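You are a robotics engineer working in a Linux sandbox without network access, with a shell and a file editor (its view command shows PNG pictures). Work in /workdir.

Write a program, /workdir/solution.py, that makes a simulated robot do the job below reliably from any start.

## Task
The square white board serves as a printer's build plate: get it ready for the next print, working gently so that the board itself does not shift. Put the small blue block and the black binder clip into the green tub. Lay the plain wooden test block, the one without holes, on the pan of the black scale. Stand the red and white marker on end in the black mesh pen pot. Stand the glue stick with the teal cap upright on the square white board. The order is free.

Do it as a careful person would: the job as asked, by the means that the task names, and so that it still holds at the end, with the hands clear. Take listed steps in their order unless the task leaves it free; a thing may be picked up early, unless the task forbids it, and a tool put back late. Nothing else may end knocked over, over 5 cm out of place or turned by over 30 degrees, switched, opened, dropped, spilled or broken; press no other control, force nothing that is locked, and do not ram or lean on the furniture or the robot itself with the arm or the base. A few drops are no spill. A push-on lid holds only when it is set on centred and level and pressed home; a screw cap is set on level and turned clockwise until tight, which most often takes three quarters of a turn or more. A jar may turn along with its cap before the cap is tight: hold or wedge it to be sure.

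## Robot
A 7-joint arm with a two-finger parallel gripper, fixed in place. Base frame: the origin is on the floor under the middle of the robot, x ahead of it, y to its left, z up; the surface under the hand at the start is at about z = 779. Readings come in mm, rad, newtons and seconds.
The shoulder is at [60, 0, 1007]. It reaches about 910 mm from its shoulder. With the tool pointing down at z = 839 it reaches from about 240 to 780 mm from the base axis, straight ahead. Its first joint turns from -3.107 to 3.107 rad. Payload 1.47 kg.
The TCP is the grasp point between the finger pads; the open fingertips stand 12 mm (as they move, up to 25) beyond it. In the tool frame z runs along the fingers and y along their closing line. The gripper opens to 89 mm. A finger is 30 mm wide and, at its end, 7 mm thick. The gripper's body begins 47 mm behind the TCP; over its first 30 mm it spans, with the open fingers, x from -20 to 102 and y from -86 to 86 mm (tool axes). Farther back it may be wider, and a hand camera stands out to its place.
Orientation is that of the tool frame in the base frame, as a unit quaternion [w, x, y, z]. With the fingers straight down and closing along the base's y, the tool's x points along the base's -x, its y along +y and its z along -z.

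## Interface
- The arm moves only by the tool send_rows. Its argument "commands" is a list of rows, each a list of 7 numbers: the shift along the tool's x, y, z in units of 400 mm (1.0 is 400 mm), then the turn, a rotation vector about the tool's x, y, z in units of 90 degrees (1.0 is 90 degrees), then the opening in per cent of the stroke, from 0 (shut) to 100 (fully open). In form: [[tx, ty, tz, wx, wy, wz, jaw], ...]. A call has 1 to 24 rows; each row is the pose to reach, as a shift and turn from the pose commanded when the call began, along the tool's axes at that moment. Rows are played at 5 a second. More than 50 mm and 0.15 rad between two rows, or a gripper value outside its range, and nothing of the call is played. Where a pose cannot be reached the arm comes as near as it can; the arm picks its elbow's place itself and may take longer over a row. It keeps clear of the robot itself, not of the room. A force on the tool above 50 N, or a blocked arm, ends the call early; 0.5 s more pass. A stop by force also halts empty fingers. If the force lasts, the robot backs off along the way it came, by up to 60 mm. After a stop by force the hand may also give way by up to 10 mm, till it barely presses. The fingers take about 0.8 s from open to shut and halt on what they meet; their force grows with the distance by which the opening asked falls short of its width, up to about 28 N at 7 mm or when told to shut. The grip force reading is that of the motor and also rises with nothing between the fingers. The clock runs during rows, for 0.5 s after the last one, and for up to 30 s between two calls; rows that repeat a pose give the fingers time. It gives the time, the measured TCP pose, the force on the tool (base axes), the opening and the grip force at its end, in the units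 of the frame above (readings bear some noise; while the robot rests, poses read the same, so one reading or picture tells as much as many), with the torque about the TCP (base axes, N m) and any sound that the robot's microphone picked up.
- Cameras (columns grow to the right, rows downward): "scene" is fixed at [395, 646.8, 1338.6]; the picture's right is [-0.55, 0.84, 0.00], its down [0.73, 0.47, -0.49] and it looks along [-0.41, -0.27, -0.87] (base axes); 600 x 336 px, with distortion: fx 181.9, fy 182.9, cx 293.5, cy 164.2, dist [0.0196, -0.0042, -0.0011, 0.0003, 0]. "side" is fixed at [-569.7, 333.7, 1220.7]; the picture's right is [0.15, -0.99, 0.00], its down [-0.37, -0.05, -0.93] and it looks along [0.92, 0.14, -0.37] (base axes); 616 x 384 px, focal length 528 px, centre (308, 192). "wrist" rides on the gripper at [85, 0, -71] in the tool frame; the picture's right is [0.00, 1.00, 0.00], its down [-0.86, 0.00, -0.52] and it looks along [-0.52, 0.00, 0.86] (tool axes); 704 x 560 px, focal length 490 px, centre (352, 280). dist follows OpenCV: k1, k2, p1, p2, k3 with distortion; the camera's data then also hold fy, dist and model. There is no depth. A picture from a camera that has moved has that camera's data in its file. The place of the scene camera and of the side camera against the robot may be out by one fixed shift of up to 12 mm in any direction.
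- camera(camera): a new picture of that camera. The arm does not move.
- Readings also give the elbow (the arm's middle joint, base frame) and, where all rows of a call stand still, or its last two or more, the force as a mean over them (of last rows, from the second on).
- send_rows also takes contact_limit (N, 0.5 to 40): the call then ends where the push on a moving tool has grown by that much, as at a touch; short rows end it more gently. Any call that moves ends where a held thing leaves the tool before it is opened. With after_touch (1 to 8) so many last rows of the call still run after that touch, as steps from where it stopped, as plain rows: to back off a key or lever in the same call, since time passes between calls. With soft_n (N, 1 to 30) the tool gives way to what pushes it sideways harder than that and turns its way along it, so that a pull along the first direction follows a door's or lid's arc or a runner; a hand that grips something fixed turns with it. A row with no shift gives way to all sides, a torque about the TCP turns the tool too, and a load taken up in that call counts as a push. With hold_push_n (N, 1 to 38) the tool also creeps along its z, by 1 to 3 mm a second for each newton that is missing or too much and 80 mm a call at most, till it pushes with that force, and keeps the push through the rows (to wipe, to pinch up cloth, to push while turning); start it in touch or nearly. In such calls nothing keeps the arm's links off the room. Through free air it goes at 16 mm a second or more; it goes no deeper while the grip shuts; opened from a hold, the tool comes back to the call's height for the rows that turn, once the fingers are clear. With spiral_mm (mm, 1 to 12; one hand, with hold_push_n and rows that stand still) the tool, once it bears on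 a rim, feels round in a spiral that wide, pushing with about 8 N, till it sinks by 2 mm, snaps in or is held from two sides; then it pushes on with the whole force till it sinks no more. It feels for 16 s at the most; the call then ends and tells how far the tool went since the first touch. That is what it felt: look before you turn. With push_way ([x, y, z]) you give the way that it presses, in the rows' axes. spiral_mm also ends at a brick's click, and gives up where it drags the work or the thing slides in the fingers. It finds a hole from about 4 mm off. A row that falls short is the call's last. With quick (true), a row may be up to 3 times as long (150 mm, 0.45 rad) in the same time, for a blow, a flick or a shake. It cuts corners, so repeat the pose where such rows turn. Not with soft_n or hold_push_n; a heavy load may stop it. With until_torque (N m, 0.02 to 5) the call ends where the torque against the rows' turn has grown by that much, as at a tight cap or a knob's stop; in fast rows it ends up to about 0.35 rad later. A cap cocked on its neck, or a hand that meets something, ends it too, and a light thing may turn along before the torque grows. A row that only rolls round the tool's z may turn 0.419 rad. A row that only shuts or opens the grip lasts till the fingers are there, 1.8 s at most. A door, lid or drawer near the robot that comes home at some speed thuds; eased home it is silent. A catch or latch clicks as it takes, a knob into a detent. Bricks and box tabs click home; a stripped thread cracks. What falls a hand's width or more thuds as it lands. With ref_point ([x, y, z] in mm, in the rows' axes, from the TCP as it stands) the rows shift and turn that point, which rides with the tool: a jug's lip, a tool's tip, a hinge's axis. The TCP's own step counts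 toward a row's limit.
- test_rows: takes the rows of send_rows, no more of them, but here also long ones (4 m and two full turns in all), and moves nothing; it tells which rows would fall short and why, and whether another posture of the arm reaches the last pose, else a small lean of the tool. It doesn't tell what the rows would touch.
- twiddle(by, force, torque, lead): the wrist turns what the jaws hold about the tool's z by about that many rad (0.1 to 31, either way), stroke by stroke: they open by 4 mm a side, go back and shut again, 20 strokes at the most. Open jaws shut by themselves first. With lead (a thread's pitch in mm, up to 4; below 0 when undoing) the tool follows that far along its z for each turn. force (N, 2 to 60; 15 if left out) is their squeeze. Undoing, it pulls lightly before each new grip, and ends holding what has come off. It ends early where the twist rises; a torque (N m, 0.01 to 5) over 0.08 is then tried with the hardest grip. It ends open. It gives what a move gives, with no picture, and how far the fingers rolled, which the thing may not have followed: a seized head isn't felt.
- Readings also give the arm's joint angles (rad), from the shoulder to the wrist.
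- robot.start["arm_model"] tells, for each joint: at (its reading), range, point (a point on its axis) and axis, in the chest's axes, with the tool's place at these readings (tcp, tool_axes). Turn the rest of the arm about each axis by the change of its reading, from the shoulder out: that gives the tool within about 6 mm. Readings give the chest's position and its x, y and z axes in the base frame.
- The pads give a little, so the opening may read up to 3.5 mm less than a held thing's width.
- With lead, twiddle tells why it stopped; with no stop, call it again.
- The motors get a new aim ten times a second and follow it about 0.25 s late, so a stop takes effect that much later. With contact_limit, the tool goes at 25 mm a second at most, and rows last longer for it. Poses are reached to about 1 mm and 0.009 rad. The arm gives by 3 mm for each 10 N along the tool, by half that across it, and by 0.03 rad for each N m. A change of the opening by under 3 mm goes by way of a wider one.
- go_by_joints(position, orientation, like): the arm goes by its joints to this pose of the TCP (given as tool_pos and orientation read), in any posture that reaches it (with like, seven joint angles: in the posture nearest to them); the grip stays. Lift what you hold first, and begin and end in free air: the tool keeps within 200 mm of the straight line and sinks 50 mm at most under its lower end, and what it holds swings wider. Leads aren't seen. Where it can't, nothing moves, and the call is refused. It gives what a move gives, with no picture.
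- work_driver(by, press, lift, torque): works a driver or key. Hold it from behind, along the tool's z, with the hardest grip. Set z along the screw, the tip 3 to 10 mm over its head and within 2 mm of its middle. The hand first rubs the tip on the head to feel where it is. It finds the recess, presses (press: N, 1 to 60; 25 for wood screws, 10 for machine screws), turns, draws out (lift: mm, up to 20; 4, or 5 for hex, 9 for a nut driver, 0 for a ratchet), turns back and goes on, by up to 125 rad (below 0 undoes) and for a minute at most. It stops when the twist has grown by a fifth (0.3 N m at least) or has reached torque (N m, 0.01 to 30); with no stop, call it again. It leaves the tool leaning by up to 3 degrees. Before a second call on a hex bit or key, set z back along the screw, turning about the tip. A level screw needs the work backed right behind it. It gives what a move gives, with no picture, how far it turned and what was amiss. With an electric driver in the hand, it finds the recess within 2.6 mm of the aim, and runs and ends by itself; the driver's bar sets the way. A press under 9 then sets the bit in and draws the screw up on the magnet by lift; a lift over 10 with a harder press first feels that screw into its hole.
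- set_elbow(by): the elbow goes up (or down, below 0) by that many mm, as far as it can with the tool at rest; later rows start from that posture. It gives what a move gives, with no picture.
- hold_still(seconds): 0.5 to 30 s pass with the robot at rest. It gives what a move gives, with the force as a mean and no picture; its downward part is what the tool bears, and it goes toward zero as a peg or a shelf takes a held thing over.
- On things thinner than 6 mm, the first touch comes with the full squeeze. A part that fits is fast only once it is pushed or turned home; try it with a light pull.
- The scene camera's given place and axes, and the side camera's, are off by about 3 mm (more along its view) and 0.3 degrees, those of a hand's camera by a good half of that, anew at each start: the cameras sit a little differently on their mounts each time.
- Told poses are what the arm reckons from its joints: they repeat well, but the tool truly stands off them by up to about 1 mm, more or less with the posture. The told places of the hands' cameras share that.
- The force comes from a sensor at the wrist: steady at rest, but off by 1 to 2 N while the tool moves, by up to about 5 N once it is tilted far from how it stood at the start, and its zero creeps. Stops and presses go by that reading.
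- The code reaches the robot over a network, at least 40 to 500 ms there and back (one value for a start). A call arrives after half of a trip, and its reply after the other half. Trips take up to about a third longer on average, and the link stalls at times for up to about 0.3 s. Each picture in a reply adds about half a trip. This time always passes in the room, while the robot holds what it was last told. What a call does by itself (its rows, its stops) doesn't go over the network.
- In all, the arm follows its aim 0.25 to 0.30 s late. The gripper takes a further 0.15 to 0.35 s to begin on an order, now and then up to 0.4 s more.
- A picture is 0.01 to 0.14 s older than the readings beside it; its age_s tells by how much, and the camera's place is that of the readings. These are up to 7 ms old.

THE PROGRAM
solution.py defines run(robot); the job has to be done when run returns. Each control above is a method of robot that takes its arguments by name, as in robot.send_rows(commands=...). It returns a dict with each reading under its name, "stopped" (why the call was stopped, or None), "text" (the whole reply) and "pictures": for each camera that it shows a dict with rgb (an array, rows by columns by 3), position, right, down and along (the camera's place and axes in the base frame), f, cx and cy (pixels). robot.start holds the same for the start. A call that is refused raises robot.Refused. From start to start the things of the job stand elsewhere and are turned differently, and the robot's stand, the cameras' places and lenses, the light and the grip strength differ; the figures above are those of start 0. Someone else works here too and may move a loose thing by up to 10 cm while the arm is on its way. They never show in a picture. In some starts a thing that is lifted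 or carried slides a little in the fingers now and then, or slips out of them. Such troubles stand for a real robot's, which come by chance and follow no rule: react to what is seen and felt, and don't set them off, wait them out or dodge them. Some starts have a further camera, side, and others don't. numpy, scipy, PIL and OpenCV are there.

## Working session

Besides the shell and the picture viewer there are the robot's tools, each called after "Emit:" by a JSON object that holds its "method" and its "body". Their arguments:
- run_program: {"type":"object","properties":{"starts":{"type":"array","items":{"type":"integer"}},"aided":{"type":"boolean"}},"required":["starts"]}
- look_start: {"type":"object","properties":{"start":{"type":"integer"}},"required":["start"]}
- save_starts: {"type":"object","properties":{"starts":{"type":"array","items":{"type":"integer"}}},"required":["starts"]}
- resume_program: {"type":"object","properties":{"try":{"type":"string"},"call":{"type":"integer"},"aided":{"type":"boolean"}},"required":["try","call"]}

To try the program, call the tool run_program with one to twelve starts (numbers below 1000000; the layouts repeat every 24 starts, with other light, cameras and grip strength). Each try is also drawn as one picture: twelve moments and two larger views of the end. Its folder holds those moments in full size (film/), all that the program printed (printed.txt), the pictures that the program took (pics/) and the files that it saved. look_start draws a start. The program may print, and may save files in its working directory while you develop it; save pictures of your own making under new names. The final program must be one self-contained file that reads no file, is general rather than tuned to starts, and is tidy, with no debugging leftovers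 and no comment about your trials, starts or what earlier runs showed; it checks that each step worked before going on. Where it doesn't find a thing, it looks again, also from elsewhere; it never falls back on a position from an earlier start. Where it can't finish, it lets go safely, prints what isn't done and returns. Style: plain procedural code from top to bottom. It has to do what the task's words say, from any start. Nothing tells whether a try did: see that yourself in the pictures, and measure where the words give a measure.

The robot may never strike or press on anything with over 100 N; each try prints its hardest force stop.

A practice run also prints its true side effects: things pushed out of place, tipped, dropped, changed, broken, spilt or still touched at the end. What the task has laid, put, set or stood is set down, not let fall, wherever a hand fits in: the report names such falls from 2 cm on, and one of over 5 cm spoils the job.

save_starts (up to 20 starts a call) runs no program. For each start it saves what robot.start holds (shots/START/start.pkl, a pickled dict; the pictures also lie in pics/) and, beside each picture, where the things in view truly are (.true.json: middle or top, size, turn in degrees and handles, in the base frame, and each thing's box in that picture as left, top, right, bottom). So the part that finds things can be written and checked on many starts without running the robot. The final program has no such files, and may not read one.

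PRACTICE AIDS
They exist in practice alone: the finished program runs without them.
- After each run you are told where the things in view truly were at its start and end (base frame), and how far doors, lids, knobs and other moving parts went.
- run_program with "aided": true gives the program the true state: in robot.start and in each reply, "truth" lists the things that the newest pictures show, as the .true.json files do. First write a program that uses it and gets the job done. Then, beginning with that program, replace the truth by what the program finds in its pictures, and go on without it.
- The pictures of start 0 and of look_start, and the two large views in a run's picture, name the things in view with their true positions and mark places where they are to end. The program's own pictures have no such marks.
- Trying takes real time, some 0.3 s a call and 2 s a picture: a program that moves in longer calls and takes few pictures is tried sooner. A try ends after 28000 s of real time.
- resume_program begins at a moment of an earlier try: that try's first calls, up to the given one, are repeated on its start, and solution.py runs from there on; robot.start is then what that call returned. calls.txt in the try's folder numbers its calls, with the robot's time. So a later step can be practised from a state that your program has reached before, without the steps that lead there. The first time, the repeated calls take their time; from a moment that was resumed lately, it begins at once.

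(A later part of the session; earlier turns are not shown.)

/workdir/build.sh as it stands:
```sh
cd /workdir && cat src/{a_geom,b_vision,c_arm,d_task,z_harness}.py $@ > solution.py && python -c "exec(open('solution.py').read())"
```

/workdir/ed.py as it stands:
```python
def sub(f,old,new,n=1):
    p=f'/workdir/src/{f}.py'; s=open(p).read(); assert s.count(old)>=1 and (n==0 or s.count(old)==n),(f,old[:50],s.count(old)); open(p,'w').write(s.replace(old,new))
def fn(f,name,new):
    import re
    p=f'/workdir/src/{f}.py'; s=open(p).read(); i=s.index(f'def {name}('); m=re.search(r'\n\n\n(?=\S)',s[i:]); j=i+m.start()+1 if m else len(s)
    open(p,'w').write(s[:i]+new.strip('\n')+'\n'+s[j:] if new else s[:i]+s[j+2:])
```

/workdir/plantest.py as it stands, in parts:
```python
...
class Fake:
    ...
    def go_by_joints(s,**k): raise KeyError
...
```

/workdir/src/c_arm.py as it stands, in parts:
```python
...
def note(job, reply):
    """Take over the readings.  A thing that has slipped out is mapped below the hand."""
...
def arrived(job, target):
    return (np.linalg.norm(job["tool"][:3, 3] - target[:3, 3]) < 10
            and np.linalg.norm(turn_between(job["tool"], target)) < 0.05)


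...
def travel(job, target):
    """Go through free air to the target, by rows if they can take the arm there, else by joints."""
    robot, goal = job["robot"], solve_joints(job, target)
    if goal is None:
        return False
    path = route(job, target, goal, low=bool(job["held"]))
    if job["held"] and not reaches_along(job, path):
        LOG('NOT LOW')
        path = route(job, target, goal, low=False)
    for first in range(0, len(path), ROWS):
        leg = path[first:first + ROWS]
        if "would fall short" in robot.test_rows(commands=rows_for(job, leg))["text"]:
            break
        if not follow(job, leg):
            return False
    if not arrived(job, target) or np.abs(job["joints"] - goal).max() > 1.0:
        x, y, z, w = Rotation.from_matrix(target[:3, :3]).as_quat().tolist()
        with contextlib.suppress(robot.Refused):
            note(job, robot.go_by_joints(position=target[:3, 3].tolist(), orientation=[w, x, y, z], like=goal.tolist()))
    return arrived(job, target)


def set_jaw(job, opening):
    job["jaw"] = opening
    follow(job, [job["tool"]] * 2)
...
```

```bash
cd /workdir && python judge.py runs/009 900; grep -h "^cpu" runs/009*/log.txt | tr '\n' ' '; cat runs/009*/printed.txt | head
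```

```text
009_start112 ok 438.7 91 pics ['trim [ 0.99 -0.47  0.59] 0.8 0.04'] err 1.2 
    GONE clip -0.06 | SLIP wood | NOT LOW
009_start117 ok 579.6 101 pics ['trim [ 1.81 -2.46  1.11] 0.85 0.03'] err 2.1 
    GONE wood 0.01 | SLIP wood | GONE marker -0.1
009_start123 ok 604.6 114 pics ['trim [0.34 2.58 0.21] 0.81 0.04'] err 0.8 
    SLIP clip | GONE clip 0.07 | SLIP wood | GONE marker -0.05
009_start127 ok 512.9 90 pics ['trim [-0.6   1.44 -0.35] 0.8 0.06'] err 1.3 
    GONE block 0.02 | NOT LOW
009_start130 ok 556.2 91 pics ['trim [1.39 0.7  0.83] 0.84 0.07'] err 1.4 
    SLIP clip
009_start133 ok 508.3 80 pics ['trim [-0.62  2.19 -0.38] 0.78 0.05'] err 1.1 
    REFUSED go_by_joints it found no way there; nothing moved | NOT LOW
009_start137 ok 531.4 89 pics ['trim [-0.52 -1.97 -0.32] 0.83 0.07'] err 0.7 
    GONE block 0.01
009_start142 ok 367.5 80 pics ['trim [-0.96  1.12 -0.58] 0.73 0.05'] err 0.7 
cpu 16.41 cpu 18.4 cpu 19.75 cpu 16.78 cpu 16.99 cpu 15.56 cpu 16.53 cpu 14.82 
```

View /workdir/runs/009_start123/film.png

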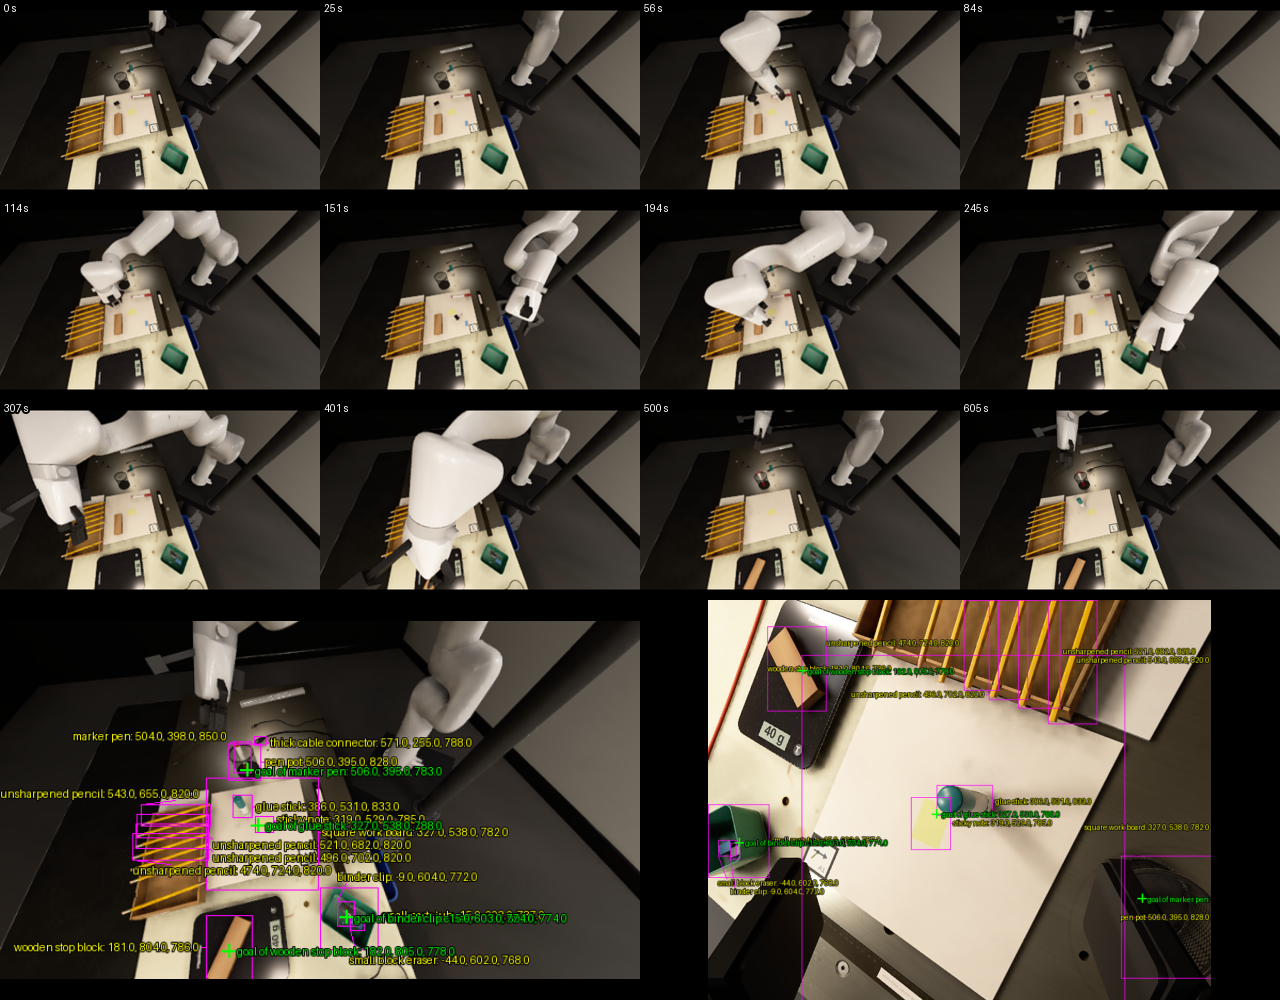

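```bash
cd /workdir && grep -n -B8 -A5 "REFUSED" runs/009_start133/log.txt | cut -c1-330; grep -c go_by_joints runs/009*/log.txt; grep -h "set down" runs/009_start127/log.txt; grep -h " test " runs/009*/log.txt | cut -c1-250
```

```text
28-  #27 camera pic9
29-slab 305.0 0.8
30-white [253. 237. 198.]
31-  #29 send_rows 24 t50.0 [297.0, 488.5, 990.3] o88.8 F[0.1, 0.0, -0.1] q[0.9, 0.4, 0.5, 1.6, -0.6, 1.4, 2.0]  
32-  #31 send_rows 4 t52.2 [310.3, 487.9, 981.1] o88.8 F[0.0, 0.2, 0.1] q[0.9, 0.4, 0.5, 1.6, -0.7, 1.5, 2.1]  
33-  #32 camera pic10
34-  #34 send_rows 24 t59.0 [328.5, 442.2, 949.1] o88.8 F[0.0, -0.1, 0.1] q[0.3, 0.5, 0.8, 1.6, -0.2, 1.4, -0.2]  
35-  #36 send_rows 18 t63.9 [371.9, 449.9, 980.4] o88.8 F[0.3, -0.1, 0.1] q[-0.1, 0.6, 1.2, 1.6, -0.1, 1.3, -1.6]  
36:  REFUSED go_by_joints it found no way there; nothing moved
37-  #37 camera pic11
38-trim [-0.62  2.19 -0.38] 0.78 0.05
39-found block [268. 538. 790.] err [-0.2, 0.4, 0.0] -1 hint
40-found clip [392. 388. 794.] err [0.0, 0.7, 0.0] -2 hint
41-found wood [403. 629. 793.] err [-0.5, 0.2, 0.0] 0 hint
runs/009_start112/log.txt:0
runs/009_start117/log.txt:5
runs/009_start123/log.txt:3
runs/009_start127/log.txt:5
runs/009_start130/log.txt:3
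runs/009_start133/log.txt:5
runs/009_start137/log.txt:3
runs/009_start142/log.txt:0
set down clip 3.55
set down block 0.0
set down wood 0.5
set down marker -0.31
set down glue 4.3
```

```bash
cd /workdir && for s in 117 127 133 130 137 123; do echo == $s; grep -v "true \| test " runs/009_start$s/log.txt | grep -B1 "go_by_joints" | grep -v "^--" | sed 's/F\[[^]]*\]//' | cut -c1-150; done
```

```text
== 117
  #56 send_rows 6 t93.3 [82.6, 580.5, 989.7] o88.9  q[0.4, 0.3, 1.1, 2.0, 0.5, 0.7, -0.8]  
  #57 go_by_joints 0 t95.6 [82.3, 579.9, 989.1] o88.9  q[1.3, 0.1, 0.0, 2.0, 0.8, 0.8, -0.9]  
  #138 send_rows 13 t225.3 [43.9, 758.9, 1065.8] o88.9  q[2.2, 1.0, -1.1, 0.9, 0.3, 1.1, 0.3]  
  #139 go_by_joints 0 t227.7 [42.4, 759.9, 1067.4] o88.9  q[1.8, 0.8, -0.0, 0.9, -0.7, 1.1, 0.6]  
  #225 send_rows 7 t366.6 [450.7, 238.1, 1034.3] o88.9  q[1.6, -0.6, -1.1, 2.2, -0.0, 0.9, -0.3]  
  #226 go_by_joints 0 t369.1 [450.4, 238.6, 1034.4] o88.9  q[0.3, -0.2, -0.0, 2.2, 0.6, 1.1, -0.8]  
  #272 send_rows 7 t451.4 [449.1, 238.7, 1034.6] o88.4  q[1.4, -0.5, -1.0, 2.2, 0.2, 0.9, -0.5]  
  #273 go_by_joints 0 t453.8 [449.5, 240.1, 1035.0] o88.4  q[0.3, -0.2, -0.0, 2.2, 0.6, 1.1, -0.8]  
  #351 send_rows 7 t562.6 [450.4, 240.5, 1034.8] o88.4  q[1.5, -0.5, -1.0, 2.2, 0.1, 0.9, -0.4]  
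  #352 go_by_joints 0 t565.1 [450.0, 240.1, 1034.3] o88.4  q[0.3, -0.2, -0.0, 2.2, 0.7, 1.1, -0.8]  
== 127
  #36 send_rows 18 t59.0 [331.3, 482.4, 980.6] o88.8  q[-0.0, 0.7, 1.2, 1.6, -0.1, 1.3, -1.6]  
  #37 go_by_joints 0 t61.4 [330.9, 481.9, 980.9] o88.8  q[0.8, 0.4, 0.0, 1.6, 0.5, 1.4, -2.0]  
  #89 send_rows 7 t147.2 [81.2, 614.6, 988.9] o88.8  q[0.4, 0.5, 1.2, 1.9, 0.2, 0.7, -0.5]  
  #90 go_by_joints 0 t149.5 [80.9, 615.0, 989.4] o88.8  q[1.3, 0.3, 0.1, 1.8, 0.8, 0.9, -0.9]  
  #207 send_rows 7 t324.2 [474.8, 184.0, 1036.3] o88.8  q[1.7, -0.9, -1.2, 2.2, -0.4, 1.0, -0.1]  
  #208 go_by_joints 0 t326.9 [473.9, 183.0, 1035.4] o88.8  q[0.2, -0.2, -0.0, 2.2, 0.6, 1.1, -0.8]  
  #227 send_rows 23 t360.7 [422.5, 235.2, 1023.0] o19.6  q[-1.0, 0.2, 1.0, 2.3, 1.2, 1.6, -2.4]  
  #228 go_by_joints 0 t363.0 [423.2, 234.9, 1024.0] o19.6  q[0.0, 0.1, -0.1, 2.3, 1.3, 1.7, -2.4]  
  #320 send_rows 7 t496.6 [474.5, 184.1, 1035.9] o88.8  q[1.5, -0.6, -1.1, 2.2, 0.0, 0.9, -0.3]  
  #321 go_by_joints 0 t499.1 [475.2, 183.5, 1035.3] o88.8  q[0.2, -0.2, -0.0, 2.2, 0.6, 1.1, -0.8]  
== 133
  #36 send_rows 18 t63.9 [371.9, 449.9, 980.4] o88.8  q[-0.1, 0.6, 1.2, 1.6, -0.1, 1.3, -1.6]  
  REFUSED go_by_joints it found no way there; nothing moved
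  #55 send_rows 1 t99.0 [11.4, 563.5, 982.7] o88.8  q[0.5, 0.0, 1.2, 2.2, -0.0, 0.4, 0.0]  
  #56 go_by_joints 0 t101.5 [10.5, 563.7, 982.8] o88.8  q[0.5, 0.0, 1.2, 2.2, -0.0, 0.4, 0.0]  
  #59 send_rows 6 t104.8 [96.5, 581.2, 989.0] o88.8  q[0.2, 0.4, 1.2, 2.0, 0.4, 0.7, -0.6]  
  #60 go_by_joints 0 t108.1 [96.0, 580.4, 987.6] o88.8  q[1.3, 0.2, 0.0, 2.0, 0.8, 0.8, -0.9]  
  #198 send_rows 3 t344.4 [468.6, 532.3, 960.1] o16.8  q[1.8, 1.4, -1.1, 1.1, -0.5, 1.3, 1.9]  
  #199 go_by_joints 0 t346.9 [468.7, 532.4, 961.3] o16.3  q[1.3, 1.1, -0.0, 1.0, -1.5, 1.8, 2.1]  
  #211 send_rows 7 t376.2 [458.2, 157.4, 1045.2] o88.3  q[1.3, -0.4, -1.0, 2.1, 0.1, 1.2, -0.4]  
  #212 go_by_joints 0 t378.6 [457.6, 157.6, 1045.2] o88.3  q[0.2, -0.2, -0.0, 2.1, 0.5, 1.3, -0.7]  
== 130
  #93 send_rows 15 t156.4 [269.1, 454.0, 988.7] o88.9  q[0.2, -0.2, 1.0, 2.3, -0.6, 0.7, 0.9]  
  #94 go_by_joints 0 t158.6 [270.0, 454.4, 988.8] o88.9  q[1.2, -0.1, 0.1, 2.2, -0.8, 0.8, 1.0]  
  #164 send_rows 15 t285.7 [270.8, 454.8, 988.5] o88.9  q[0.2, -0.2, 1.1, 2.3, -0.6, 0.7, 0.9]  
  #165 go_by_joints 0 t288.0 [270.8, 453.9, 987.8] o88.9  q[1.3, -0.1, 0.1, 2.2, -0.8, 0.8, 1.0]  
  #284 send_rows 15 t484.9 [270.1, 454.7, 988.3] o88.5  q[0.2, -0.2, 1.1, 2.3, -0.6, 0.7, 0.8]  
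  #285 go_by_joints 0 t487.2 [270.8, 453.7, 988.5] o88.5  q[1.3, -0.1, 0.1, 2.2, -0.8, 0.8, 1.0]  
== 137
  #198 send_rows 7 t332.5 [510.2, 112.6, 1032.4] o88.7  q[1.3, -0.6, -1.1, 2.3, 0.0, 0.8, -0.4]  
  #199 go_by_joints 0 t335.0 [510.3, 112.7, 1032.4] o88.7  q[0.0, -0.2, -0.0, 2.2, 0.7, 1.0, -0.9]  
  #225 send_rows 1 t389.1 [464.7, 185.8, 1026.6] o88.7  q[1.6, -0.8, -0.9, 2.4, -0.9, 1.0, 0.7]  
  #226 go_by_joints 0 t391.4 [464.2, 185.7, 1025.9] o88.7  q[0.4, -0.4, 0.0, 2.5, 0.0, 0.7, -0.0]  
  #309 send_rows 7 t512.4 [510.8, 111.4, 1032.8] o88.7  q[1.3, -0.6, -1.1, 2.2, -0.1, 0.9, -0.3]  
  #310 go_by_joints 0 t514.9 [510.5, 111.8, 1032.4] o88.7  q[0.1, -0.2, -0.1, 2.2, 0.7, 1.0, -0.9]  
== 123
  #230 send_rows 13 t349.2 [38.1, 762.1, 1068.3] o88.8  q[2.2, 1.0, -1.0, 0.9, 0.3, 1.1, 0.3]  
  #231 go_by_joints 0 t351.5 [38.1, 761.3, 1067.0] o88.8  q[1.8, 0.8, -0.0, 0.9, -0.7, 1.1, 0.7]  
  #302 send_rows 15 t446.7 [253.9, 435.7, 996.5] o88.8  q[0.2, -0.4, 1.1, 2.3, -0.4, 0.7, 0.7]  
  #303 go_by_joints 0 t448.9 [253.3, 436.4, 995.8] o88.8  q[1.3, -0.2, 0.1, 2.3, -0.8, 0.9, 1.0]  
  #330 send_rows 7 t497.9 [543.5, 314.4, 1029.5] o88.8  q[1.4, 0.2, -1.1, 1.9, 0.9, 1.0, -1.0]  
  #331 go_by_joints 0 t500.1 [543.4, 313.8, 1029.8] o88.8  q[0.4, 0.1, -0.0, 1.9, 0.8, 0.9, -0.9]  
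```

```bash
cd /workdir && python - <<'E'
from ed import *
sub('c_arm','''    if not arrived(job, target) or np.abs(job["joints"] - goal).max() > 1.0:
        x, y, z, w = Rotation.from_matrix(target[:3, :3]).as_quat().tolist()
        with contextlib.suppress(robot.Refused):
            note(job, robot.go_by_joints(position=target[:3, 3].tolist(), orientation=[w, x, y, z], like=goal.tolist()))
''','''    with contextlib.suppress(robot.Refused):
        if not arrived(job, target):
            x, y, z, w = Rotation.from_matrix(target[:3, :3]).as_quat().tolist()
            note(job, robot.go_by_joints(position=target[:3, 3].tolist(), orientation=[w, x, y, z], like=goal.tolist()))
        elif np.abs(job["joints"] - goal).max() > 0.8:      # the elbow has sagged to one side
            note(job, robot.set_elbow(by=150))
''')
E
bash build.sh src/z_faults.py
```

```text
(no output)
```

Emit:
{"method": "run_program", "body": {"starts": [0,1,2,3,6,8,13,22], "aided": true}}

```text
start 0: the program ran to its end; ended at 1747 s after 1229 calls; force stops 0; side effects: none; picture: runs/010_start0/film.png
truly, at the start (base frame, mm): small block eraser middle [198.0, 537.0, 789.0], turned -45.0 degrees; small parts tub middle [15.0, 655.0, 787.0], turned -110.0 degrees; binder clip middle [341.0, 411.0, 793.0], turned -52.0 degrees; wooden stop block middle [332.0, 629.0, 793.0], turned -45.0 degrees; kitchen scale pan top [182.0, 805.0, 778.0], turned -45.0 degrees; marker pen middle [401.0, 532.0, 794.0], turned 36.0 degrees; pen pot top [413.0, 306.0, 783.0], turned 168.0 degrees; glue stick middle [617.0, 485.0, 827.0], turned 158.0 degrees; square work board middle [327.0, 538.0, 782.0], turned -44.0 degrees; steel ruler middle [158.0, 412.0, 780.0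], turned -44.0 degrees; sticky note middle [319.0, 529.0, 785.0], turned -39.0 degrees; kitchen scale tare button middle [148.0, 692.0, 779.0], slid to -0.0 (shut 0.0, open 2.0); pen pot middle [413.0, 306.0, 828.0], turned 168.0 degrees; kitchen scale middle [169.0, 792.0, 769.0], turned -45.0 degrees
truly, at the end (base frame, mm): small block eraser middle [4.0, 626.0, 768.0], turned -111.0 degrees; small parts tub middle [15.0, 655.0, 787.0], turned -110.0 degrees; binder clip middle [91.0, 564.0, 762.0], turned 156.0 degrees; wooden stop block middle [181.0, 804.0, 786.0], turned -75.0 degrees; kitchen scale pan top [182.0, 805.0, 778.0], turned -45.0 degrees; marker pen middle [433.0, 295.0, 850.0], turned 28.0 degrees; pen pot top [436.0, 297.0, 783.0], turned 170.0 degrees; glue stick middle [387.0, 532.0, 833.0], turned -167.0 degrees; square work board middle [328.0, 540.0, 782.0], turned -45.0 degrees; pen pot middle [436.0, 297.0, 828.0], turned 170.0 degrees; sticky note middle [320.0, 531.0, 785.0], turned -40.0 degrees; unsharpened pencil middle [543.0, 655.0, 820.0], turned -126.0 degrees; unsharpened pencil middle [521.0, 682.0, 820.0], turned -126.0 degrees; unsharpened pencil middle [496.0, 702.0, 820.0], turned -126.0 degrees; unsharpened pencil middle [474.0, 724.0, 820.0], turned -126.0 degrees; thick cable connector middle [571.0, 255.0, 788.0], turned 72.0 degrees
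truly, parts that move: kitchen scale tare button slides from 0 (shut) to 2 (open) mm: -0 at the start, -0 to -0 on the way, -0 at the end; bin handle turns from 0 (shut) to 150 (open) degrees: -0 at the start, -0 to -0 on the way, -0 at the end
Not done: the binder clip is not in the green tub

start 1: the program ran to its end; ended at 1724 s after 1209 calls; force stops 0; side effects: glue stick was dropped, not set down; wooden stop block was let fall 5 cm into its place; glue stick was let fall 5 cm into its place; picture: runs/010_start1/film.png
truly, at the start (base frame, mm): small block eraser middle [481.0, 396.0, 789.0], turned -45.0 degrees; small parts tub middle [238.0, 476.0, 787.0], turned -114.0 degrees; binder clip middle [634.0, 236.0, 793.0], turned -30.0 degrees; wooden stop block middle [615.0, 488.0, 793.0], turned -45.0 degrees; kitchen scale pan top [465.0, 663.0, 778.0], turned -45.0 degrees; marker pen middle [694.0, 357.0, 794.0], turned -86.0 degrees; pen pot top [615.0, 24.0, 783.0], turned 124.0 degrees; glue stick middle [816.0, 160.0, 827.0], turned -135.0 degrees; square work board middle [610.0, 397.0, 782.0], turned -44.0 degrees; steel ruler middle [441.0, 270.0, 780.0], turned -44.0 degrees; small barrel plug middle [161.0, 566.0, 781.0], turned 39.0 degrees; electric pencil sharpener middle [128.0, 611.0, 840.0], turned -51.0 degrees; shavings bin middle [110.0, 610.0, 859.0], turned -51.0 degrees; kitchen scale tare button middle [430.0, 551.0, 779.0], slid to -0.0 (shut 0.0, open 2.0); sticky note middle [602.0, 388.0, 785.0], turned -39.0 degrees
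truly, at the end (base frame, mm): small block eraser middle [240.0, 455.0, 768.0], turned -24.0 degrees; small parts tub middle [238.0, 476.0, 787.0], turned -114.0 degrees; binder clip middle [358.0, 407.0, 768.0], turned -111.0 degrees; wooden stop block middle [467.0, 663.0, 786.0], turned 45.0 degrees; kitchen scale pan top [465.0, 663.0, 778.0], turned -45.0 degrees; marker pen middle [612.0, 27.0, 850.0], turned -60.0 degrees; pen pot top [615.0, 24.0, 783.0], turned 124.0 degrees; glue stick middle [661.0, 380.0, 833.0], turned -78.0 degrees; square work board middle [610.0, 397.0, 782.0], turned -44.0 degrees; sticky note middle [602.0, 388.0, 785.0], turned -39.0 degrees; unsharpened pencil middle [826.0, 513.0, 820.0], turned -126.0 degrees; unsharpened pencil middle [804.0, 540.0, 820.0], turned -126.0 degrees; thick cable connector middle [854.0, 114.0, 788.0], turned 72.0 degrees; pen pot middle [615.0, 24.0, 828.0], turned 124.0 degrees; unsharpened pencil middle [779.0, 561.0, 820.0], turned -126.0 degrees; unsharpened pencil middle [757.0, 582.0, 820.0], turned -126.0 degrees
truly, parts that move: kitchen scale tare button slides from 0 (shut) to 2 (open) mm: -0 at the start, -0 to -0 on the way, -0 at the end; bin handle turns from 0 (shut) to 150 (open) degrees: -0 at the start, -0 to -0 on the way, -0 at the end; clamp lever turns from -3 (shut) to 75 (open) degrees: -3 at the start, -3 to -3 on the way, -3 at the end
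Not done: the binder clip is not in the green tub

start 2: the program ran to its end; ended at 659 s after 503 calls; force stops 0; side effects: none; picture: runs/010_start2/film.png
truly, at the start (base frame, mm): small block eraser middle [520.0, 240.0, 789.0], turned -90.0 degrees; small parts tub middle [434.0, 468.0, 787.0], turned 112.0 degrees; binder clip middle [563.0, 88.0, 793.0], turned 83.0 degrees; wooden stop block middle [680.0, 210.0, 793.0], turned -90.0 degrees; kitchen scale pan top [698.0, 440.0, 778.0], turned -90.0 degrees; marker pen middle [634.0, 36.0, 794.0], turned -179.0 degrees; pen pot top [426.0, -105.0, 783.0], turned 83.0 degrees; glue stick middle [705.0, -47.0, 827.0], turned 39.0 degrees; square work board middle [612.0, 149.0, 782.0], turned -89.0 degrees; pen pot middle [426.0, -105.0, 828.0], turned 83.0 degrees; steel ruler middle [403.0, 179.0, 780.0], turned -90.0 degrees; thick black cable middle [384.0, -231.0, 753.0]; sticky note middle [600.0, 148.0, 785.0], turned -84.0 degrees; thick cable connector middle [584.0, -224.0, 788.0], turned 27.0 degrees
truly, at the end (base frame, mm): small block eraser middle [423.0, 495.0, 768.0], turned 112.0 degrees; small parts tub middle [434.0, 468.0, 787.0], turned 112.0 degrees; binder clip middle [435.0, 459.0, 772.0], turned 113.0 degrees; wooden stop block middle [700.0, 441.0, 786.0], turned -105.0 degrees; kitchen scale pan top [698.0, 440.0, 778.0], turned -90.0 degrees; marker pen middle [426.0, -103.0, 850.0], turned -40.0 degrees; pen pot top [426.0, -105.0, 783.0], turned 83.0 degrees; glue stick middle [654.0, 174.0, 833.0], turned 60.0 degrees; square work board middle [612.0, 149.0, 782.0], turned -89.0 degrees; sticky note middle [600.0, 148.0, 785.0], turned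 -84.0 degrees; unsharpened pencil middle [847.0, 79.0, 820.0], turned -171.0 degrees; unsharpened pencil middle [850.0, 113.0, 820.0], turned -171.0 degrees; unsharpened pencil middle [848.0, 145.0, 820.0], turned -171.0 degrees; unsharpened pencil middle [847.0, 176.0, 820.0], turned -171.0 degrees; unsharpened pencil middle [842.0, 207.0, 820.0], turned -171.0 degrees; pencil tray middle [839.0, 197.0, 802.0], turned -89.0 degrees
truly, parts that move: kitchen scale tare button slides from 0 (shut) to 2 (open) mm: -0 at the start, -0 to -0 on the way, -0 at the end

start 3: the program ran to its end; ended at 773 s after 536 calls; force stops 0; side effects: none; picture: runs/010_start3/film.png
truly, at the start (base frame, mm): small block eraser middle [198.0, 537.0, 789.0], turned -45.0 degrees; small parts tub middle [-15.0, 603.0, 787.0], turned -178.0 degrees; binder clip middle [423.0, 544.0, 793.0], turned 68.0 degrees; wooden stop block middle [332.0, 629.0, 793.0], turned -45.0 degrees; kitchen scale pan top [182.0, 805.0, 778.0], turned -45.0 degrees; marker pen middle [336.0, 406.0, 794.0], turned -140.0 degrees; pen pot top [506.0, 395.0, 783.0], turned 125.0 degrees; glue stick middle [517.0, 282.0, 827.0], turned 135.0 degrees; square work board middle [327.0, 538.0, 782.0], turned -44.0 degrees; electric pencil sharpener middle [-154.0, 752.0, 840.0], turned -51.0 degrees; small barrel plug middle [-122.0, 708.0, 781.0], turned 39.0 degrees; steel ruler middle [158.0, 412.0, 780.0], turned -44.0 degrees
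truly, at the end (base frame, mm): small block eraser middle [-42.0, 602.0, 768.0], turned 2.0 degrees; small parts tub middle [-15.0, 604.0, 787.0], turned -178.0 degrees; binder clip middle [-6.0, 606.0, 772.0], turned 2.0 degrees; wooden stop block middle [184.0, 806.0, 786.0], turned -75.0 degrees; kitchen scale pan top [182.0, 805.0, 778.0], turned -45.0 degrees; marker pen middle [509.0, 397.0, 850.0], turned 15.0 degrees; pen pot top [506.0, 395.0, 783.0], turned 125.0 degrees; glue stick middle [383.0, 565.0, 833.0], turned 164.0 degrees; square work board middle [327.0, 538.0, 782.0], turned -44.0 degrees; pen pot middle [506.0, 395.0, 828.0], turned 125.0 degrees; unsharpened pencil middle [543.0, 655.0, 820.0], turned -126.0 degrees; sticky note middle [319.0, 529.0, 785.0], turned -39.0 degrees; unsharpened pencil middle [522.0, 682.0, 820.0], turned -127.0 degrees; unsharpened pencil middle [497.0, 702.0, 820.0], turned -126.0 degrees; unsharpened pencil middle [474.0, 724.0, 820.0], turned -126.0 degrees; unsharpened pencil middle [449.0, 743.0, 820.0], turned -126.0 degrees
truly, parts that move: kitchen scale tare button slides from 0 (shut) to 2 (open) mm: -0 at the start, -0 to -0 on the way, -0 at the end

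start 6: the program ran to its end; ended at 1600 s after 1283 calls; force stops 0; side effects: none; picture: runs/010_start6/film.png
truly, at the start (base frame, mm): small block eraser middle [410.0, 467.0, 789.0], turned -45.0 degrees; small parts tub middle [151.0, 531.0, 787.0], turned -106.0 degrees; binder clip middle [423.0, 539.0, 793.0], turned 139.0 degrees; wooden stop block middle [544.0, 559.0, 793.0], turned -45.0 degrees; kitchen scale pan top [395.0, 734.0, 778.0], turned -45.0 degrees; marker pen middle [614.0, 429.0, 794.0], turned -124.0 degrees; pen pot top [601.0, 163.0, 783.0], turned 132.0 degrees; glue stick middle [645.0, 262.0, 827.0], turned -65.0 degrees; square work board middle [539.0, 467.0, 782.0], turned -44.0 degrees; steel ruler middle [371.0, 341.0, 780.0], turned -45.0 degrees; sticky note middle [532.0, 458.0, 785.0], turned -39.0 degrees; pen pot middle [601.0, 163.0, 828.0], turned 132.0 degrees; kitchen scale tare button middle [360.0, 622.0, 779.0], slid to -0.0 (shut 0.0, open 2.0)
truly, at the end (base frame, mm): small block eraser middle [158.0, 559.0, 768.0], turned -106.0 degrees; small parts tub middle [150.0, 531.0, 787.0], turned -106.0 degrees; binder clip middle [145.0, 531.0, 772.0], turned 59.0 degrees; wooden stop block middle [395.0, 733.0, 786.0], turned -87.0 degrees; kitchen scale pan top [395.0, 734.0, 778.0], turned -45.0 degrees; marker pen middle [562.0, 363.0, 852.0], turned -96.0 degrees; pen pot top [601.0, 163.0, 783.0], turned 132.0 degrees; glue stick middle [561.0, 527.0, 833.0], turned 35.0 degrees; square work board middle [539.0, 467.0, 782.0], turned -44.0 degrees; sticky note middle [532.0, 458.0, 785.0], turned -39.0 degrees; unsharpened pencil middle [755.0, 584.0, 820.0], turned -126.0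 degrees; unsharpened pencil middle [733.0, 611.0, 820.0], turned -126.0 degrees; unsharpened pencil middle [709.0, 631.0, 820.0], turned -126.0 degrees; unsharpened pencil middle [686.0, 653.0, 820.0], turned -126.0 degrees; unsharpened pencil middle [661.0, 672.0, 820.0], turned -126.0 degrees; sharpened pencil middle [635.0, 690.0, 820.0], turned -126.0 degrees
truly, parts that move: kitchen scale tare button slides from 0 (shut) to 2 (open) mm: -0 at the start, -0 to -0 on the way, -0 at the end
Not done: the marker is not in the pen pot

start 8: the program ran to its end; ended at 1490 s after 1097 calls; force stops 0; side effects: none; picture: runs/010_start8/film.png
truly, at the start (base frame, mm): small block eraser middle [198.0, 537.0, 789.0], turned -45.0 degrees; small parts tub middle [14.0, 669.0, 787.0], turned -47.0 degrees; binder clip middle [272.0, 497.0, 793.0], turned -138.0 degrees; wooden stop block middle [332.0, 629.0, 793.0], turned -45.0 degrees; kitchen scale pan top [182.0, 805.0, 778.0], turned -45.0 degrees; marker pen middle [413.0, 492.0, 794.0], turned 32.0 degrees; pen pot top [306.0, 257.0, 783.0], turned -60.0 degrees; glue stick middle [588.0, 532.0, 827.0], turned -121.0 degrees; square work board middle [327.0, 538.0, 782.0], turned -44.0 degrees; steel ruler middle [158.0, 412.0, 780.0], turned -44.0 degrees; pen pot middle [306.0, 257.0, 828.0], turned -60.0 degrees; kitchen scale tare button middle [148.0, 692.0, 779.0], slid to -0.0 (shut 0.0, open 2.0); sticky note middle [319.0, 529.0, 785.0], turned -39.0 degrees; small barrel plug middle [-122.0, 708.0, 781.0], turned 39.0 degrees; electric pencil sharpener middle [-154.0, 752.0, 840.0], turned -51.0 degrees
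truly, at the end (base frame, mm): small block eraser middle [91.0, 535.0, 768.0], turned 40.0 degrees; small parts tub middle [14.0, 669.0, 787.0], turned -47.0 degrees; binder clip middle [20.0, 664.0, 772.0], turned 133.0 degrees; wooden stop block middle [181.0, 804.0, 786.0], turned -75.0 degrees; kitchen scale pan top [182.0, 805.0, 778.0], turned -45.0 degrees; marker pen middle [302.0, 256.0, 850.0], turned -25.0 degrees; pen pot top [306.0, 257.0, 783.0], turned -60.0 degrees; glue stick middle [266.0, 565.0, 833.0], turned -36.0 degrees; square work board middle [327.0, 538.0, 782.0], turned -44.0 degrees; sticky note middle [319.0, 529.0, 785.0], turned -39.0 degrees; unsharpened pencil middle [496.0, 702.0, 820.0], turned -126.0 degrees; unsharpened pencil middle [521.0, 682.0, 820.0], turned -126.0 degrees; unsharpened pencil middle [543.0, 655.0, 820.0], turned -126.0 degrees; unsharpened pencil middle [474.0, 724.0, 820.0], turned -126.0 degrees; steel ruler middle [158.0, 412.0, 780.0], turned -44.0 degrees; unsharpened pencil middle [449.0, 742.0, 820.0], turned -126.0 degrees
truly, parts that move: kitchen scale tare button slides from 0 (shut) to 2 (open) mm: -0 at the start, -0 to -0 on the way, -0 at the end
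Not done: the blue block is not in the green tub

start 13: the program ran to its end; ended at 2154 s after 1804 calls; force stops 0; side effects: none; picture: runs/010_start13/film.png
truly, at the start (base frame, mm): small block eraser middle [268.0, 538.0, 789.0], turned -45.0 degrees; small parts tub middle [8.0, 598.0, 787.0], turned 0.0 degrees; binder clip middle [378.0, 395.0, 793.0], turned 64.0 degrees; wooden stop block middle [403.0, 629.0, 793.0], turned -45.0 degrees; kitchen scale pan top [253.0, 805.0, 778.0], turned -45.0 degrees; marker pen middle [504.0, 496.0, 794.0], turned -144.0 degrees; pen pot top [373.0, 211.0, 783.0], turned -51.0 degrees; glue stick middle [468.0, 156.0, 827.0], turned 63.0 degrees; square work board middle [398.0, 538.0, 782.0], turned -44.0 degrees; shavings bin middle [-102.0, 752.0, 859.0], turned -51.0 degrees; electric pencil sharpener middle [-84.0, 752.0, 840.0], turned -51.0 degrees; small barrel plug middle [-52.0, 708.0, 781.0], turned 39.0 degrees; steel ruler middle [229.0, 412.0, 780.0], turned -44.0 degrees
truly, at the end (base frame, mm): small block eraser middle [199.0, 567.0, 776.0], turned -53.0 degrees; small parts tub middle [8.0, 598.0, 787.0], turned 0.0 degrees; binder clip middle [221.0, 416.0, 787.0], turned 132.0 degrees; wooden stop block middle [254.0, 804.0, 786.0], turned -90.0 degrees; kitchen scale pan top [253.0, 805.0, 778.0], turned -45.0 degrees; marker pen middle [387.0, 188.0, 845.0], turned -58.0 degrees; pen pot top [347.0, 233.0, 783.0], turned -56.0 degrees; glue stick middle [432.0, 571.0, 833.0], turned -108.0 degrees; square work board middle [398.0, 538.0, 782.0], turned -44.0 degrees; sticky note middle [390.0, 529.0, 785.0], turned -39.0 degrees; unsharpened pencil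 middle [614.0, 655.0, 820.0], turned -126.0 degrees; unsharpened pencil middle [591.0, 682.0, 820.0], turned -126.0 degrees; unsharpened pencil middle [567.0, 702.0, 820.0], turned -126.0 degrees; unsharpened pencil middle [545.0, 724.0, 820.0], turned -126.0 degrees; unsharpened pencil middle [519.0, 742.0, 820.0], turned -126.0 degrees; narrow work board middle [582.0, 697.0, 782.0], turned -46.0 degrees
truly, parts that move: kitchen scale tare button slides from 0 (shut) to 2 (open) mm: -0 at the start, -0 to -0 on the way, -0 at the end; clamp lever turns from -3 (shut) to 75 (open) degrees: -3 at the start, -3 to -3 on the way, -3 at the end
Not done: the binder clip is not in the green tub
Not done: the blue block is not in the green tub

start 22: the program ran to its end; ended at 1225 s after 1019 calls; force stops 0; side effects: none; picture: runs/010_start22/film.png
truly, at the start (base frame, mm): small block eraser middle [233.0, 573.0, 789.0], turned -45.0 degrees; small parts tub middle [62.0, 672.0, 787.0], turned -53.0 degrees; binder clip middle [475.0, 573.0, 793.0], turned -56.0 degrees; wooden stop block middle [367.0, 665.0, 793.0], turned -45.0 degrees; kitchen scale pan top [217.0, 840.0, 778.0], turned -45.0 degrees; marker pen middle [406.0, 474.0, 794.0], turned 73.0 degrees; pen pot top [479.0, 354.0, 783.0], turned -91.0 degrees; glue stick middle [720.0, 522.0, 827.0], turned 71.0 degrees; square work board middle [362.0, 573.0, 782.0], turned -44.0 degrees; steel ruler middle [194.0, 447.0, 780.0], turned -44.0 degrees; sticky note middle [355.0, 564.0, 785.0], turned -39.0 degrees; pen pot middle [479.0, 354.0, 828.0], turned -91.0 degrees
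truly, at the end (base frame, mm): small block eraser middle [46.0, 695.0, 768.0], turned 128.0 degrees; small parts tub middle [62.0, 672.0, 787.0], turned -52.0 degrees; binder clip middle [70.0, 669.0, 772.0], turned -33.0 degrees; wooden stop block middle [219.0, 840.0, 786.0], turned -104.0 degrees; kitchen scale pan top [217.0, 840.0, 778.0], turned -45.0 degrees; marker pen middle [400.0, 548.0, 852.0], turned 94.0 degrees; pen pot top [479.0, 354.0, 783.0], turned -91.0 degrees; glue stick middle [310.0, 601.0, 833.0], turned 101.0 degrees; square work board middle [362.0, 573.0, 782.0], turned -44.0 degrees; sticky note middle [355.0, 564.0, 785.0], turned -39.0 degrees; pen pot middle [479.0, 354.0, 828.0], turned -91.0 degrees; unsharpened pencil middle [532.0, 737.0, 820.0], turned -126.0 degrees; unsharpened pencil middle [578.0, 690.0, 820.0], turned -126.0 degrees; unsharpened pencil middle [556.0, 717.0, 820.0], turned -126.0 degrees; unsharpened pencil middle [509.0, 759.0, 820.0], turned -126.0 degrees; unsharpened pencil middle [484.0, 778.0, 820.0], turned -126.0 degrees
truly, parts that move: sharpener rotor turns from 0 (shut) to 360 (open) degrees: -0 at the start, -0 to -0 on the way, -0 at the end; kitchen scale tare button slides from 0 (shut) to 2 (open) mm: -0 at the start, -0 to -0 on the way, -0 at the end
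Not done: the marker is not in the pen pot
```

```bash
cd /workdir && python judge.py runs/010 1000; grep -h -B1 "set_elbow" runs/010_start3/log.txt | grep -v "^--" | sed 's/F\[[^]]*\]//' | cut -c1-150 | head -16; grep -c go_by_joints runs/010*/log.txt
```

```text
010_start0 FAIL ['clip'] 1746.6 289 pics ['trim [1.99 1.94 1.19] 0.74 0.06'] err 1.6 
    SLIP clip x2 | found clip [ 85. 549. 773.] BIGERR [0.9, -0.2, 17.9] 179 [  0.41   0.2 | BLOCKED clip | found clip [ 86. 549. 769.] BIGERR [1.9, -0.8, 13.8] 177 [  0.29   0.3 | BLOCKED clip | found clip [ 86. 549. 769.] BIGERR [2.1, -1.1, 13.6] 176 [  0.31   0.3 | BLOCKED clip | found clip [ 86. 549. 770.] BIGERR [2.2, -1.0, 14.3] 177 [  0.31   0.3 | BLOCKED clip | NOT LOW | SLIP marker | NOT LOW | BLOCKED marker | SLIP marker | NOT LOW | SLIP marker | found marker [410. 435. 794.] BIGERR [-1.1, 0.4, 5.9] -0 [  0.22   0.2 | found clip [ 85. 549. 769.] BIGERR [1.7, -1.0, 13.7] 177 [  0.32   0.3 | BLOCKED clip | found clip [ 86. 549. 770.] BIGERR [2.0, -1.0, 14.1] 176 [  0.29   0.3 | BLOCKED clip | found clip [ 86. 549. 769.] BIGERR [1.7, -1.1, 13.5] 178 [  0.33   0.4 | BLOCKED clip | found clip [ 85. 549. 769.] BIGERR [1.6, -0.8, 13.3] 176 [  0.29   0.3 | BLOCKED clip | found clip [ 85. 549. 769.] BIGERR [1.6, -0.9, 13.0] 177 [  0.27   0.3 | BLOCKED clip | found clip [ 85. 549. 769.] BIG
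010_start1 FAIL ['clip'] 1724.3 299 pics ['trim [-0.55  0.45 -0.34] 0.67 0.02'] err 1.0 
    GONE clip -0.01 | SLIP clip x2 | BLOCKED clip x3 | SLIP wood | NOT LOW | SLIP marker | NOT LOW | BLOCKED clip x12 | SLIP glue | found glue [794. 231. 791.] BIGERR [2.9, -2.3, -0.1] 90 [  0.75   0.51 | found glue [791. 234. 791.] BIGERR [0.2, 0.6, -0.1] 89 [  0.5    0.58  | NO PLAN glue | found glue [588. 374. 797.] BIGERR [1.3, -0.7, -0.1] 92 [  0.75   0.77 | found glue [588. 374. 797.] BIGERR [1.4, -0.8, -0.1] 92 [  0.75   0.79 | SLIP glue | BLOCKED clip x18
010_start13 FAIL ['clip', 'block', 'marker'] 2154.3 551 pics ['trim [0.81 0.59 0.49] 0.76 0.06'] err 0.6 
    SLIP clip x2 | NOT CONFIRMED clip [277.37 458.98 787.53] 4 | NOT CONFIRMED clip [281.66 423.33 793.5 ] 3 | SLIP clip | NOT CONFIRMED clip [256.5 441.1 787.5] 2 | NOT CONFIRMED clip [154.21 324.48 793.5 ] 5 | NOT CONFIRMED clip [ 71.21 309.69 793.5 ] 8 | NOT CONFIRMED clip [141.41 261.05 793.5 ] 5 | found clip [653. 737. 822.] BIGERR [443.6, 331.4, 34.7] -179 [  0.53   | NO PLAN clip x2 | SLIP block | NOT CONFIRMED block [182.55 559.36 783.57] 2 | NOT CONFIRMED block [198.35 571.83 789.5 ] 2 | REFUSED go_by_joints it found no way there; nothing moved | NOT CONFIRMED block [191.55 565.05 789.5 ] 2 | NOT CONFIRMED block [390.19 314.63 789.5 ] 0 | NOT LOW | SLIP marker | GONE marker -0.05 | NOT LOW | NOT CONFIRMED clip [652.87 736.55 822.16] 0 | found clip [653. 737. 821.] BIGERR [444.0, 331.7, 33.4] -179 [  0.55   | NO PLAN clip x2 | NOT CONFIRMED block [182.55 559.36 783.57] 2 | NOT CONFIRMED block [198.32 571.93 789.5 ] 2 | REFUSED go_by_joints it found no way there; nothing moved | NOT
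010_start2 ok 658.8 135 pics ['trim [-1.89 -1.39 -1.15] 0.78 0.03'] err 1.3 
    SLIP clip | SLIP block | SLIP marker x2 | GONE marker -0.06
010_start22 FAIL ['marker'] 1224.3 302 pics ['trim [-1.06 -1.34 -0.64] 0.83 0.05'] err 1.2 
    SLIP clip | SLIP marker | NOT CONFIRMED marker [405.47 530.14 846.76] 0 | REFUSED go_by_joints it found no way there; nothing moved | NOT CONFIRMED marker [405.47 530.14 846.76] 0 | REFUSED go_by_joints it found no way there; nothing moved | NOT CONFIRMED marker [405.47 530.14 846.76] 0 | REFUSED go_by_joints it found no way there; nothing moved | NOT CONFIRMED marker [405.47 530.14 846.76] 0 | REFUSED go_by_joints it found no way there; nothing moved | NOT CONFIRMED marker [405.47 530.14 846.76] 0 | REFUSED go_by_joints it found no way there; nothing moved | NOT CONFIRMED marker [405.47 530.14 846.76] 0 | REFUSED go_by_joints it found no way there; nothing moved
010_start3 ok 772.2 141 pics ['trim [-2.01 -0.79 -1.2 ] 0.84 0.05'] err 1.4 
    found clip [442. 538. 794.] BIGERR [3.3, -3.0, 0.0] 11 [  0.3    0.63  | SLIP clip | SLIP block | GONE marker -0.06 | SLIP marker x3 | BLOCKED marker
010_start6 FAIL ['marker'] 1599.7 377 pics ['trim [0.14 1.24 0.09] 0.79 0.03'] err 1.1 
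    BAD WIDTH clip 0.0 | SLIP clip | NOT LOW | SLIP marker | NOT CONFIRMED marker [575.82 415.89 846.56] 0 | REFUSED go_by_joints it found no way there; nothing moved | NOT CONFIRMED marker [575.82 415.89 846.56] 0 | REFUSED go_by_joints it found no way there; nothing moved | NOT CONFIRMED marker [575.82 415.89 846.56] 0 | REFUSED go_by_joints it found no way there; nothing moved | NOT CONFIRMED marker [163.78 689.2  794.  ] 0 | NOT CONFIRMED marker [ 75.83 591.48 794.  ] 0 | NOT LOW | NOT CONFIRMED glue [515.11 523.88 879.9 ] 8 | found glue [593. 568. 797.] BIGERR [1.6, 1.9, 2.9] 89 [  0.65   0.67   | found glue [593. 568. 797.] BIGERR [1.3, 1.3, 2.9] 90 [  0.7    0.78   | NO PLAN glue | found glue [513. 447. 797.] BIGERR [0.9, 1.0, 3.9] 91 [  0.73   0.8    | found glue [513. 447. 797.] BIGERR [0.9, 1.0, 3.9] 90 [  0.73   0.83   | NO PLAN glue | SLIP glue | found glue [515. 441. 797.] BIGERR [0.9, 1.3, 0.9] 89 [  0.57   0.7    | found glue [516. 440. 797.] BIGERR [1.0, 1.8, 0.9] 88 [  0.7
010_start8 FAIL ['block'] 1489.8 262 pics ['trim [-0.04  2.24 -0.03] 0.8 0.06'] err 0.9 
    SLIP block | found block [ 90. 534. 770.] BIGERR [-0.5, -0.6, 5.7] 9 [  0.97   0.94 | GONE block 0.07 | found block [ 91. 535. 773.] BIGERR [0.5, -0.4, 8.6] -9 [  0.83   0.91 | BLOCKED block | found block [ 91. 535. 774.] BIGERR [0.3, -0.2, 9.1] -10 [  0.89   0.9 | BLOCKED block | found block [ 91. 535. 774.] BIGERR [0.0, -0.1, 9.9] -10 [  0.85   0.9 | BAD WIDTH block 0.0 | found block [ 91. 535. 773.] BIGERR [0.1, -0.4, 8.5] -10 [  0.89   0.9 | BLOCKED block | NOT LOW | found block [ 91. 535. 773.] BIGERR [0.0, -0.4, 8.6] -10 [  0.86   0.9 | BLOCKED block | found block [ 92. 535. 774.] BIGERR [0.6, -0.3, 9.6] -10 [  0.87   0.9 | BAD WIDTH block 0.0 | found block [ 91. 535. 774.] BIGERR [0.5, -0.3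, 9.5] -10 [  0.9    0.9 | BAD WIDTH block 0.0 | found block [ 91. 535. 774.] BIGERR [0.2, -0.3, 9.5] -10 [  0.88   0.9 | BAD WIDTH block 0.0 | found block [ 91. 535. 773.] BIGERR [0.2, -0.3, 8.3] -10 [  0.89   0.9 | BLOCKED block | found block [ 91. 535. 772.] BIGERR [0.2, -0.3, 7.9] -9 [  0.
  #14 send_rows 13 t20.7 [576.8, -330.9, 1184.4] o88.9  q[0.4, 0.2, -1.1, 1.5, 0.2, 1.0, -0.1]  
  #15 set_elbow 0 t21.8 [576.9, -330.6, 1184.6] o88.9  q[0.4, 0.2, -1.1, 1.5, 0.2, 1.0, -0.1]  
  #18 send_rows 7 t24.6 [490.9, -184.2, 1201.0] o88.9  q[0.5, -0.2, -0.8, 1.6, -0.2, 1.5, 0.2]  
  #19 set_elbow 0 t25.7 [491.1, -184.1, 1200.7] o88.9  q[0.5, -0.2, -0.8, 1.6, -0.2, 1.5, 0.2]  
  #94 send_rows 2 t146.5 [0.2, 489.4, 977.7] o88.9  q[2.3, -0.2, -0.8, 2.4, -2.3, -0.0, 2.1]  
  #95 set_elbow 0 t147.6 [0.1, 489.5, 977.7] o88.9  q[2.3, -0.2, -0.8, 2.4, -2.3, -0.0, 2.1]  
  #178 send_rows 5 t276.2 [-0.1, 489.6, 976.3] o88.4  q[1.0, -0.2, 0.5, 2.7, -0.6, -0.4, 0.6]  
  #179 set_elbow 0 t277.3 [0.2, 489.6, 976.9] o88.4  q[1.0, -0.2, 0.5, 2.7, -0.6, -0.4, 0.6]  
  #261 send_rows 7 t392.4 [543.0, 313.1, 1029.9] o88.9  q[1.3, 0.2, -1.0, 1.9, 0.9, 1.0, -0.9]  
  #262 set_elbow 0 t393.4 [542.6, 313.2, 1029.7] o88.9  q[1.3, 0.2, -1.0, 1.9, 0.9, 1.0, -0.9]  
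  #375 send_rows 7 t561.7 [544.8, 314.1, 1029.4] o88.9  q[1.2, 0.2, -0.9, 1.9, 0.9, 1.0, -0.9]  
  #376 set_elbow 0 t562.8 [544.7, 313.7, 1029.4] o88.9  q[1.2, 0.1, -0.9, 1.9, 0.9, 1.0, -0.9]  
  #379 send_rows 14 t567.0 [429.5, 444.2, 1028.9] o88.9  q[2.0, 0.2, -1.0, 1.9, -0.6, 0.8, 0.8]  
  #380 set_elbow 0 t568.1 [429.5, 444.0, 1028.8] o88.9  q[1.9, 0.2, -0.9, 1.9, -0.6, 0.8, 0.8]  
  #389 send_rows 7 t578.7 [544.6, 314.3, 1029.1] o88.9  q[1.2, 0.2, -0.9, 1.9, 0.9, 1.0, -0.9]  
  #390 set_elbow 0 t579.8 [544.7, 314.3, 1029.1] o88.9  q[1.2, 0.2, -0.9, 1.9, 0.9, 1.0, -0.9]  
runs/010_start0/log.txt:1
runs/010_start1/log.txt:0
runs/010_start13/log.txt:11
runs/010_start2/log.txt:0
runs/010_start22/log.txt:7
runs/010_start3/log.txt:0
runs/010_start6/log.txt:9
runs/010_start8/log.txt:0
```

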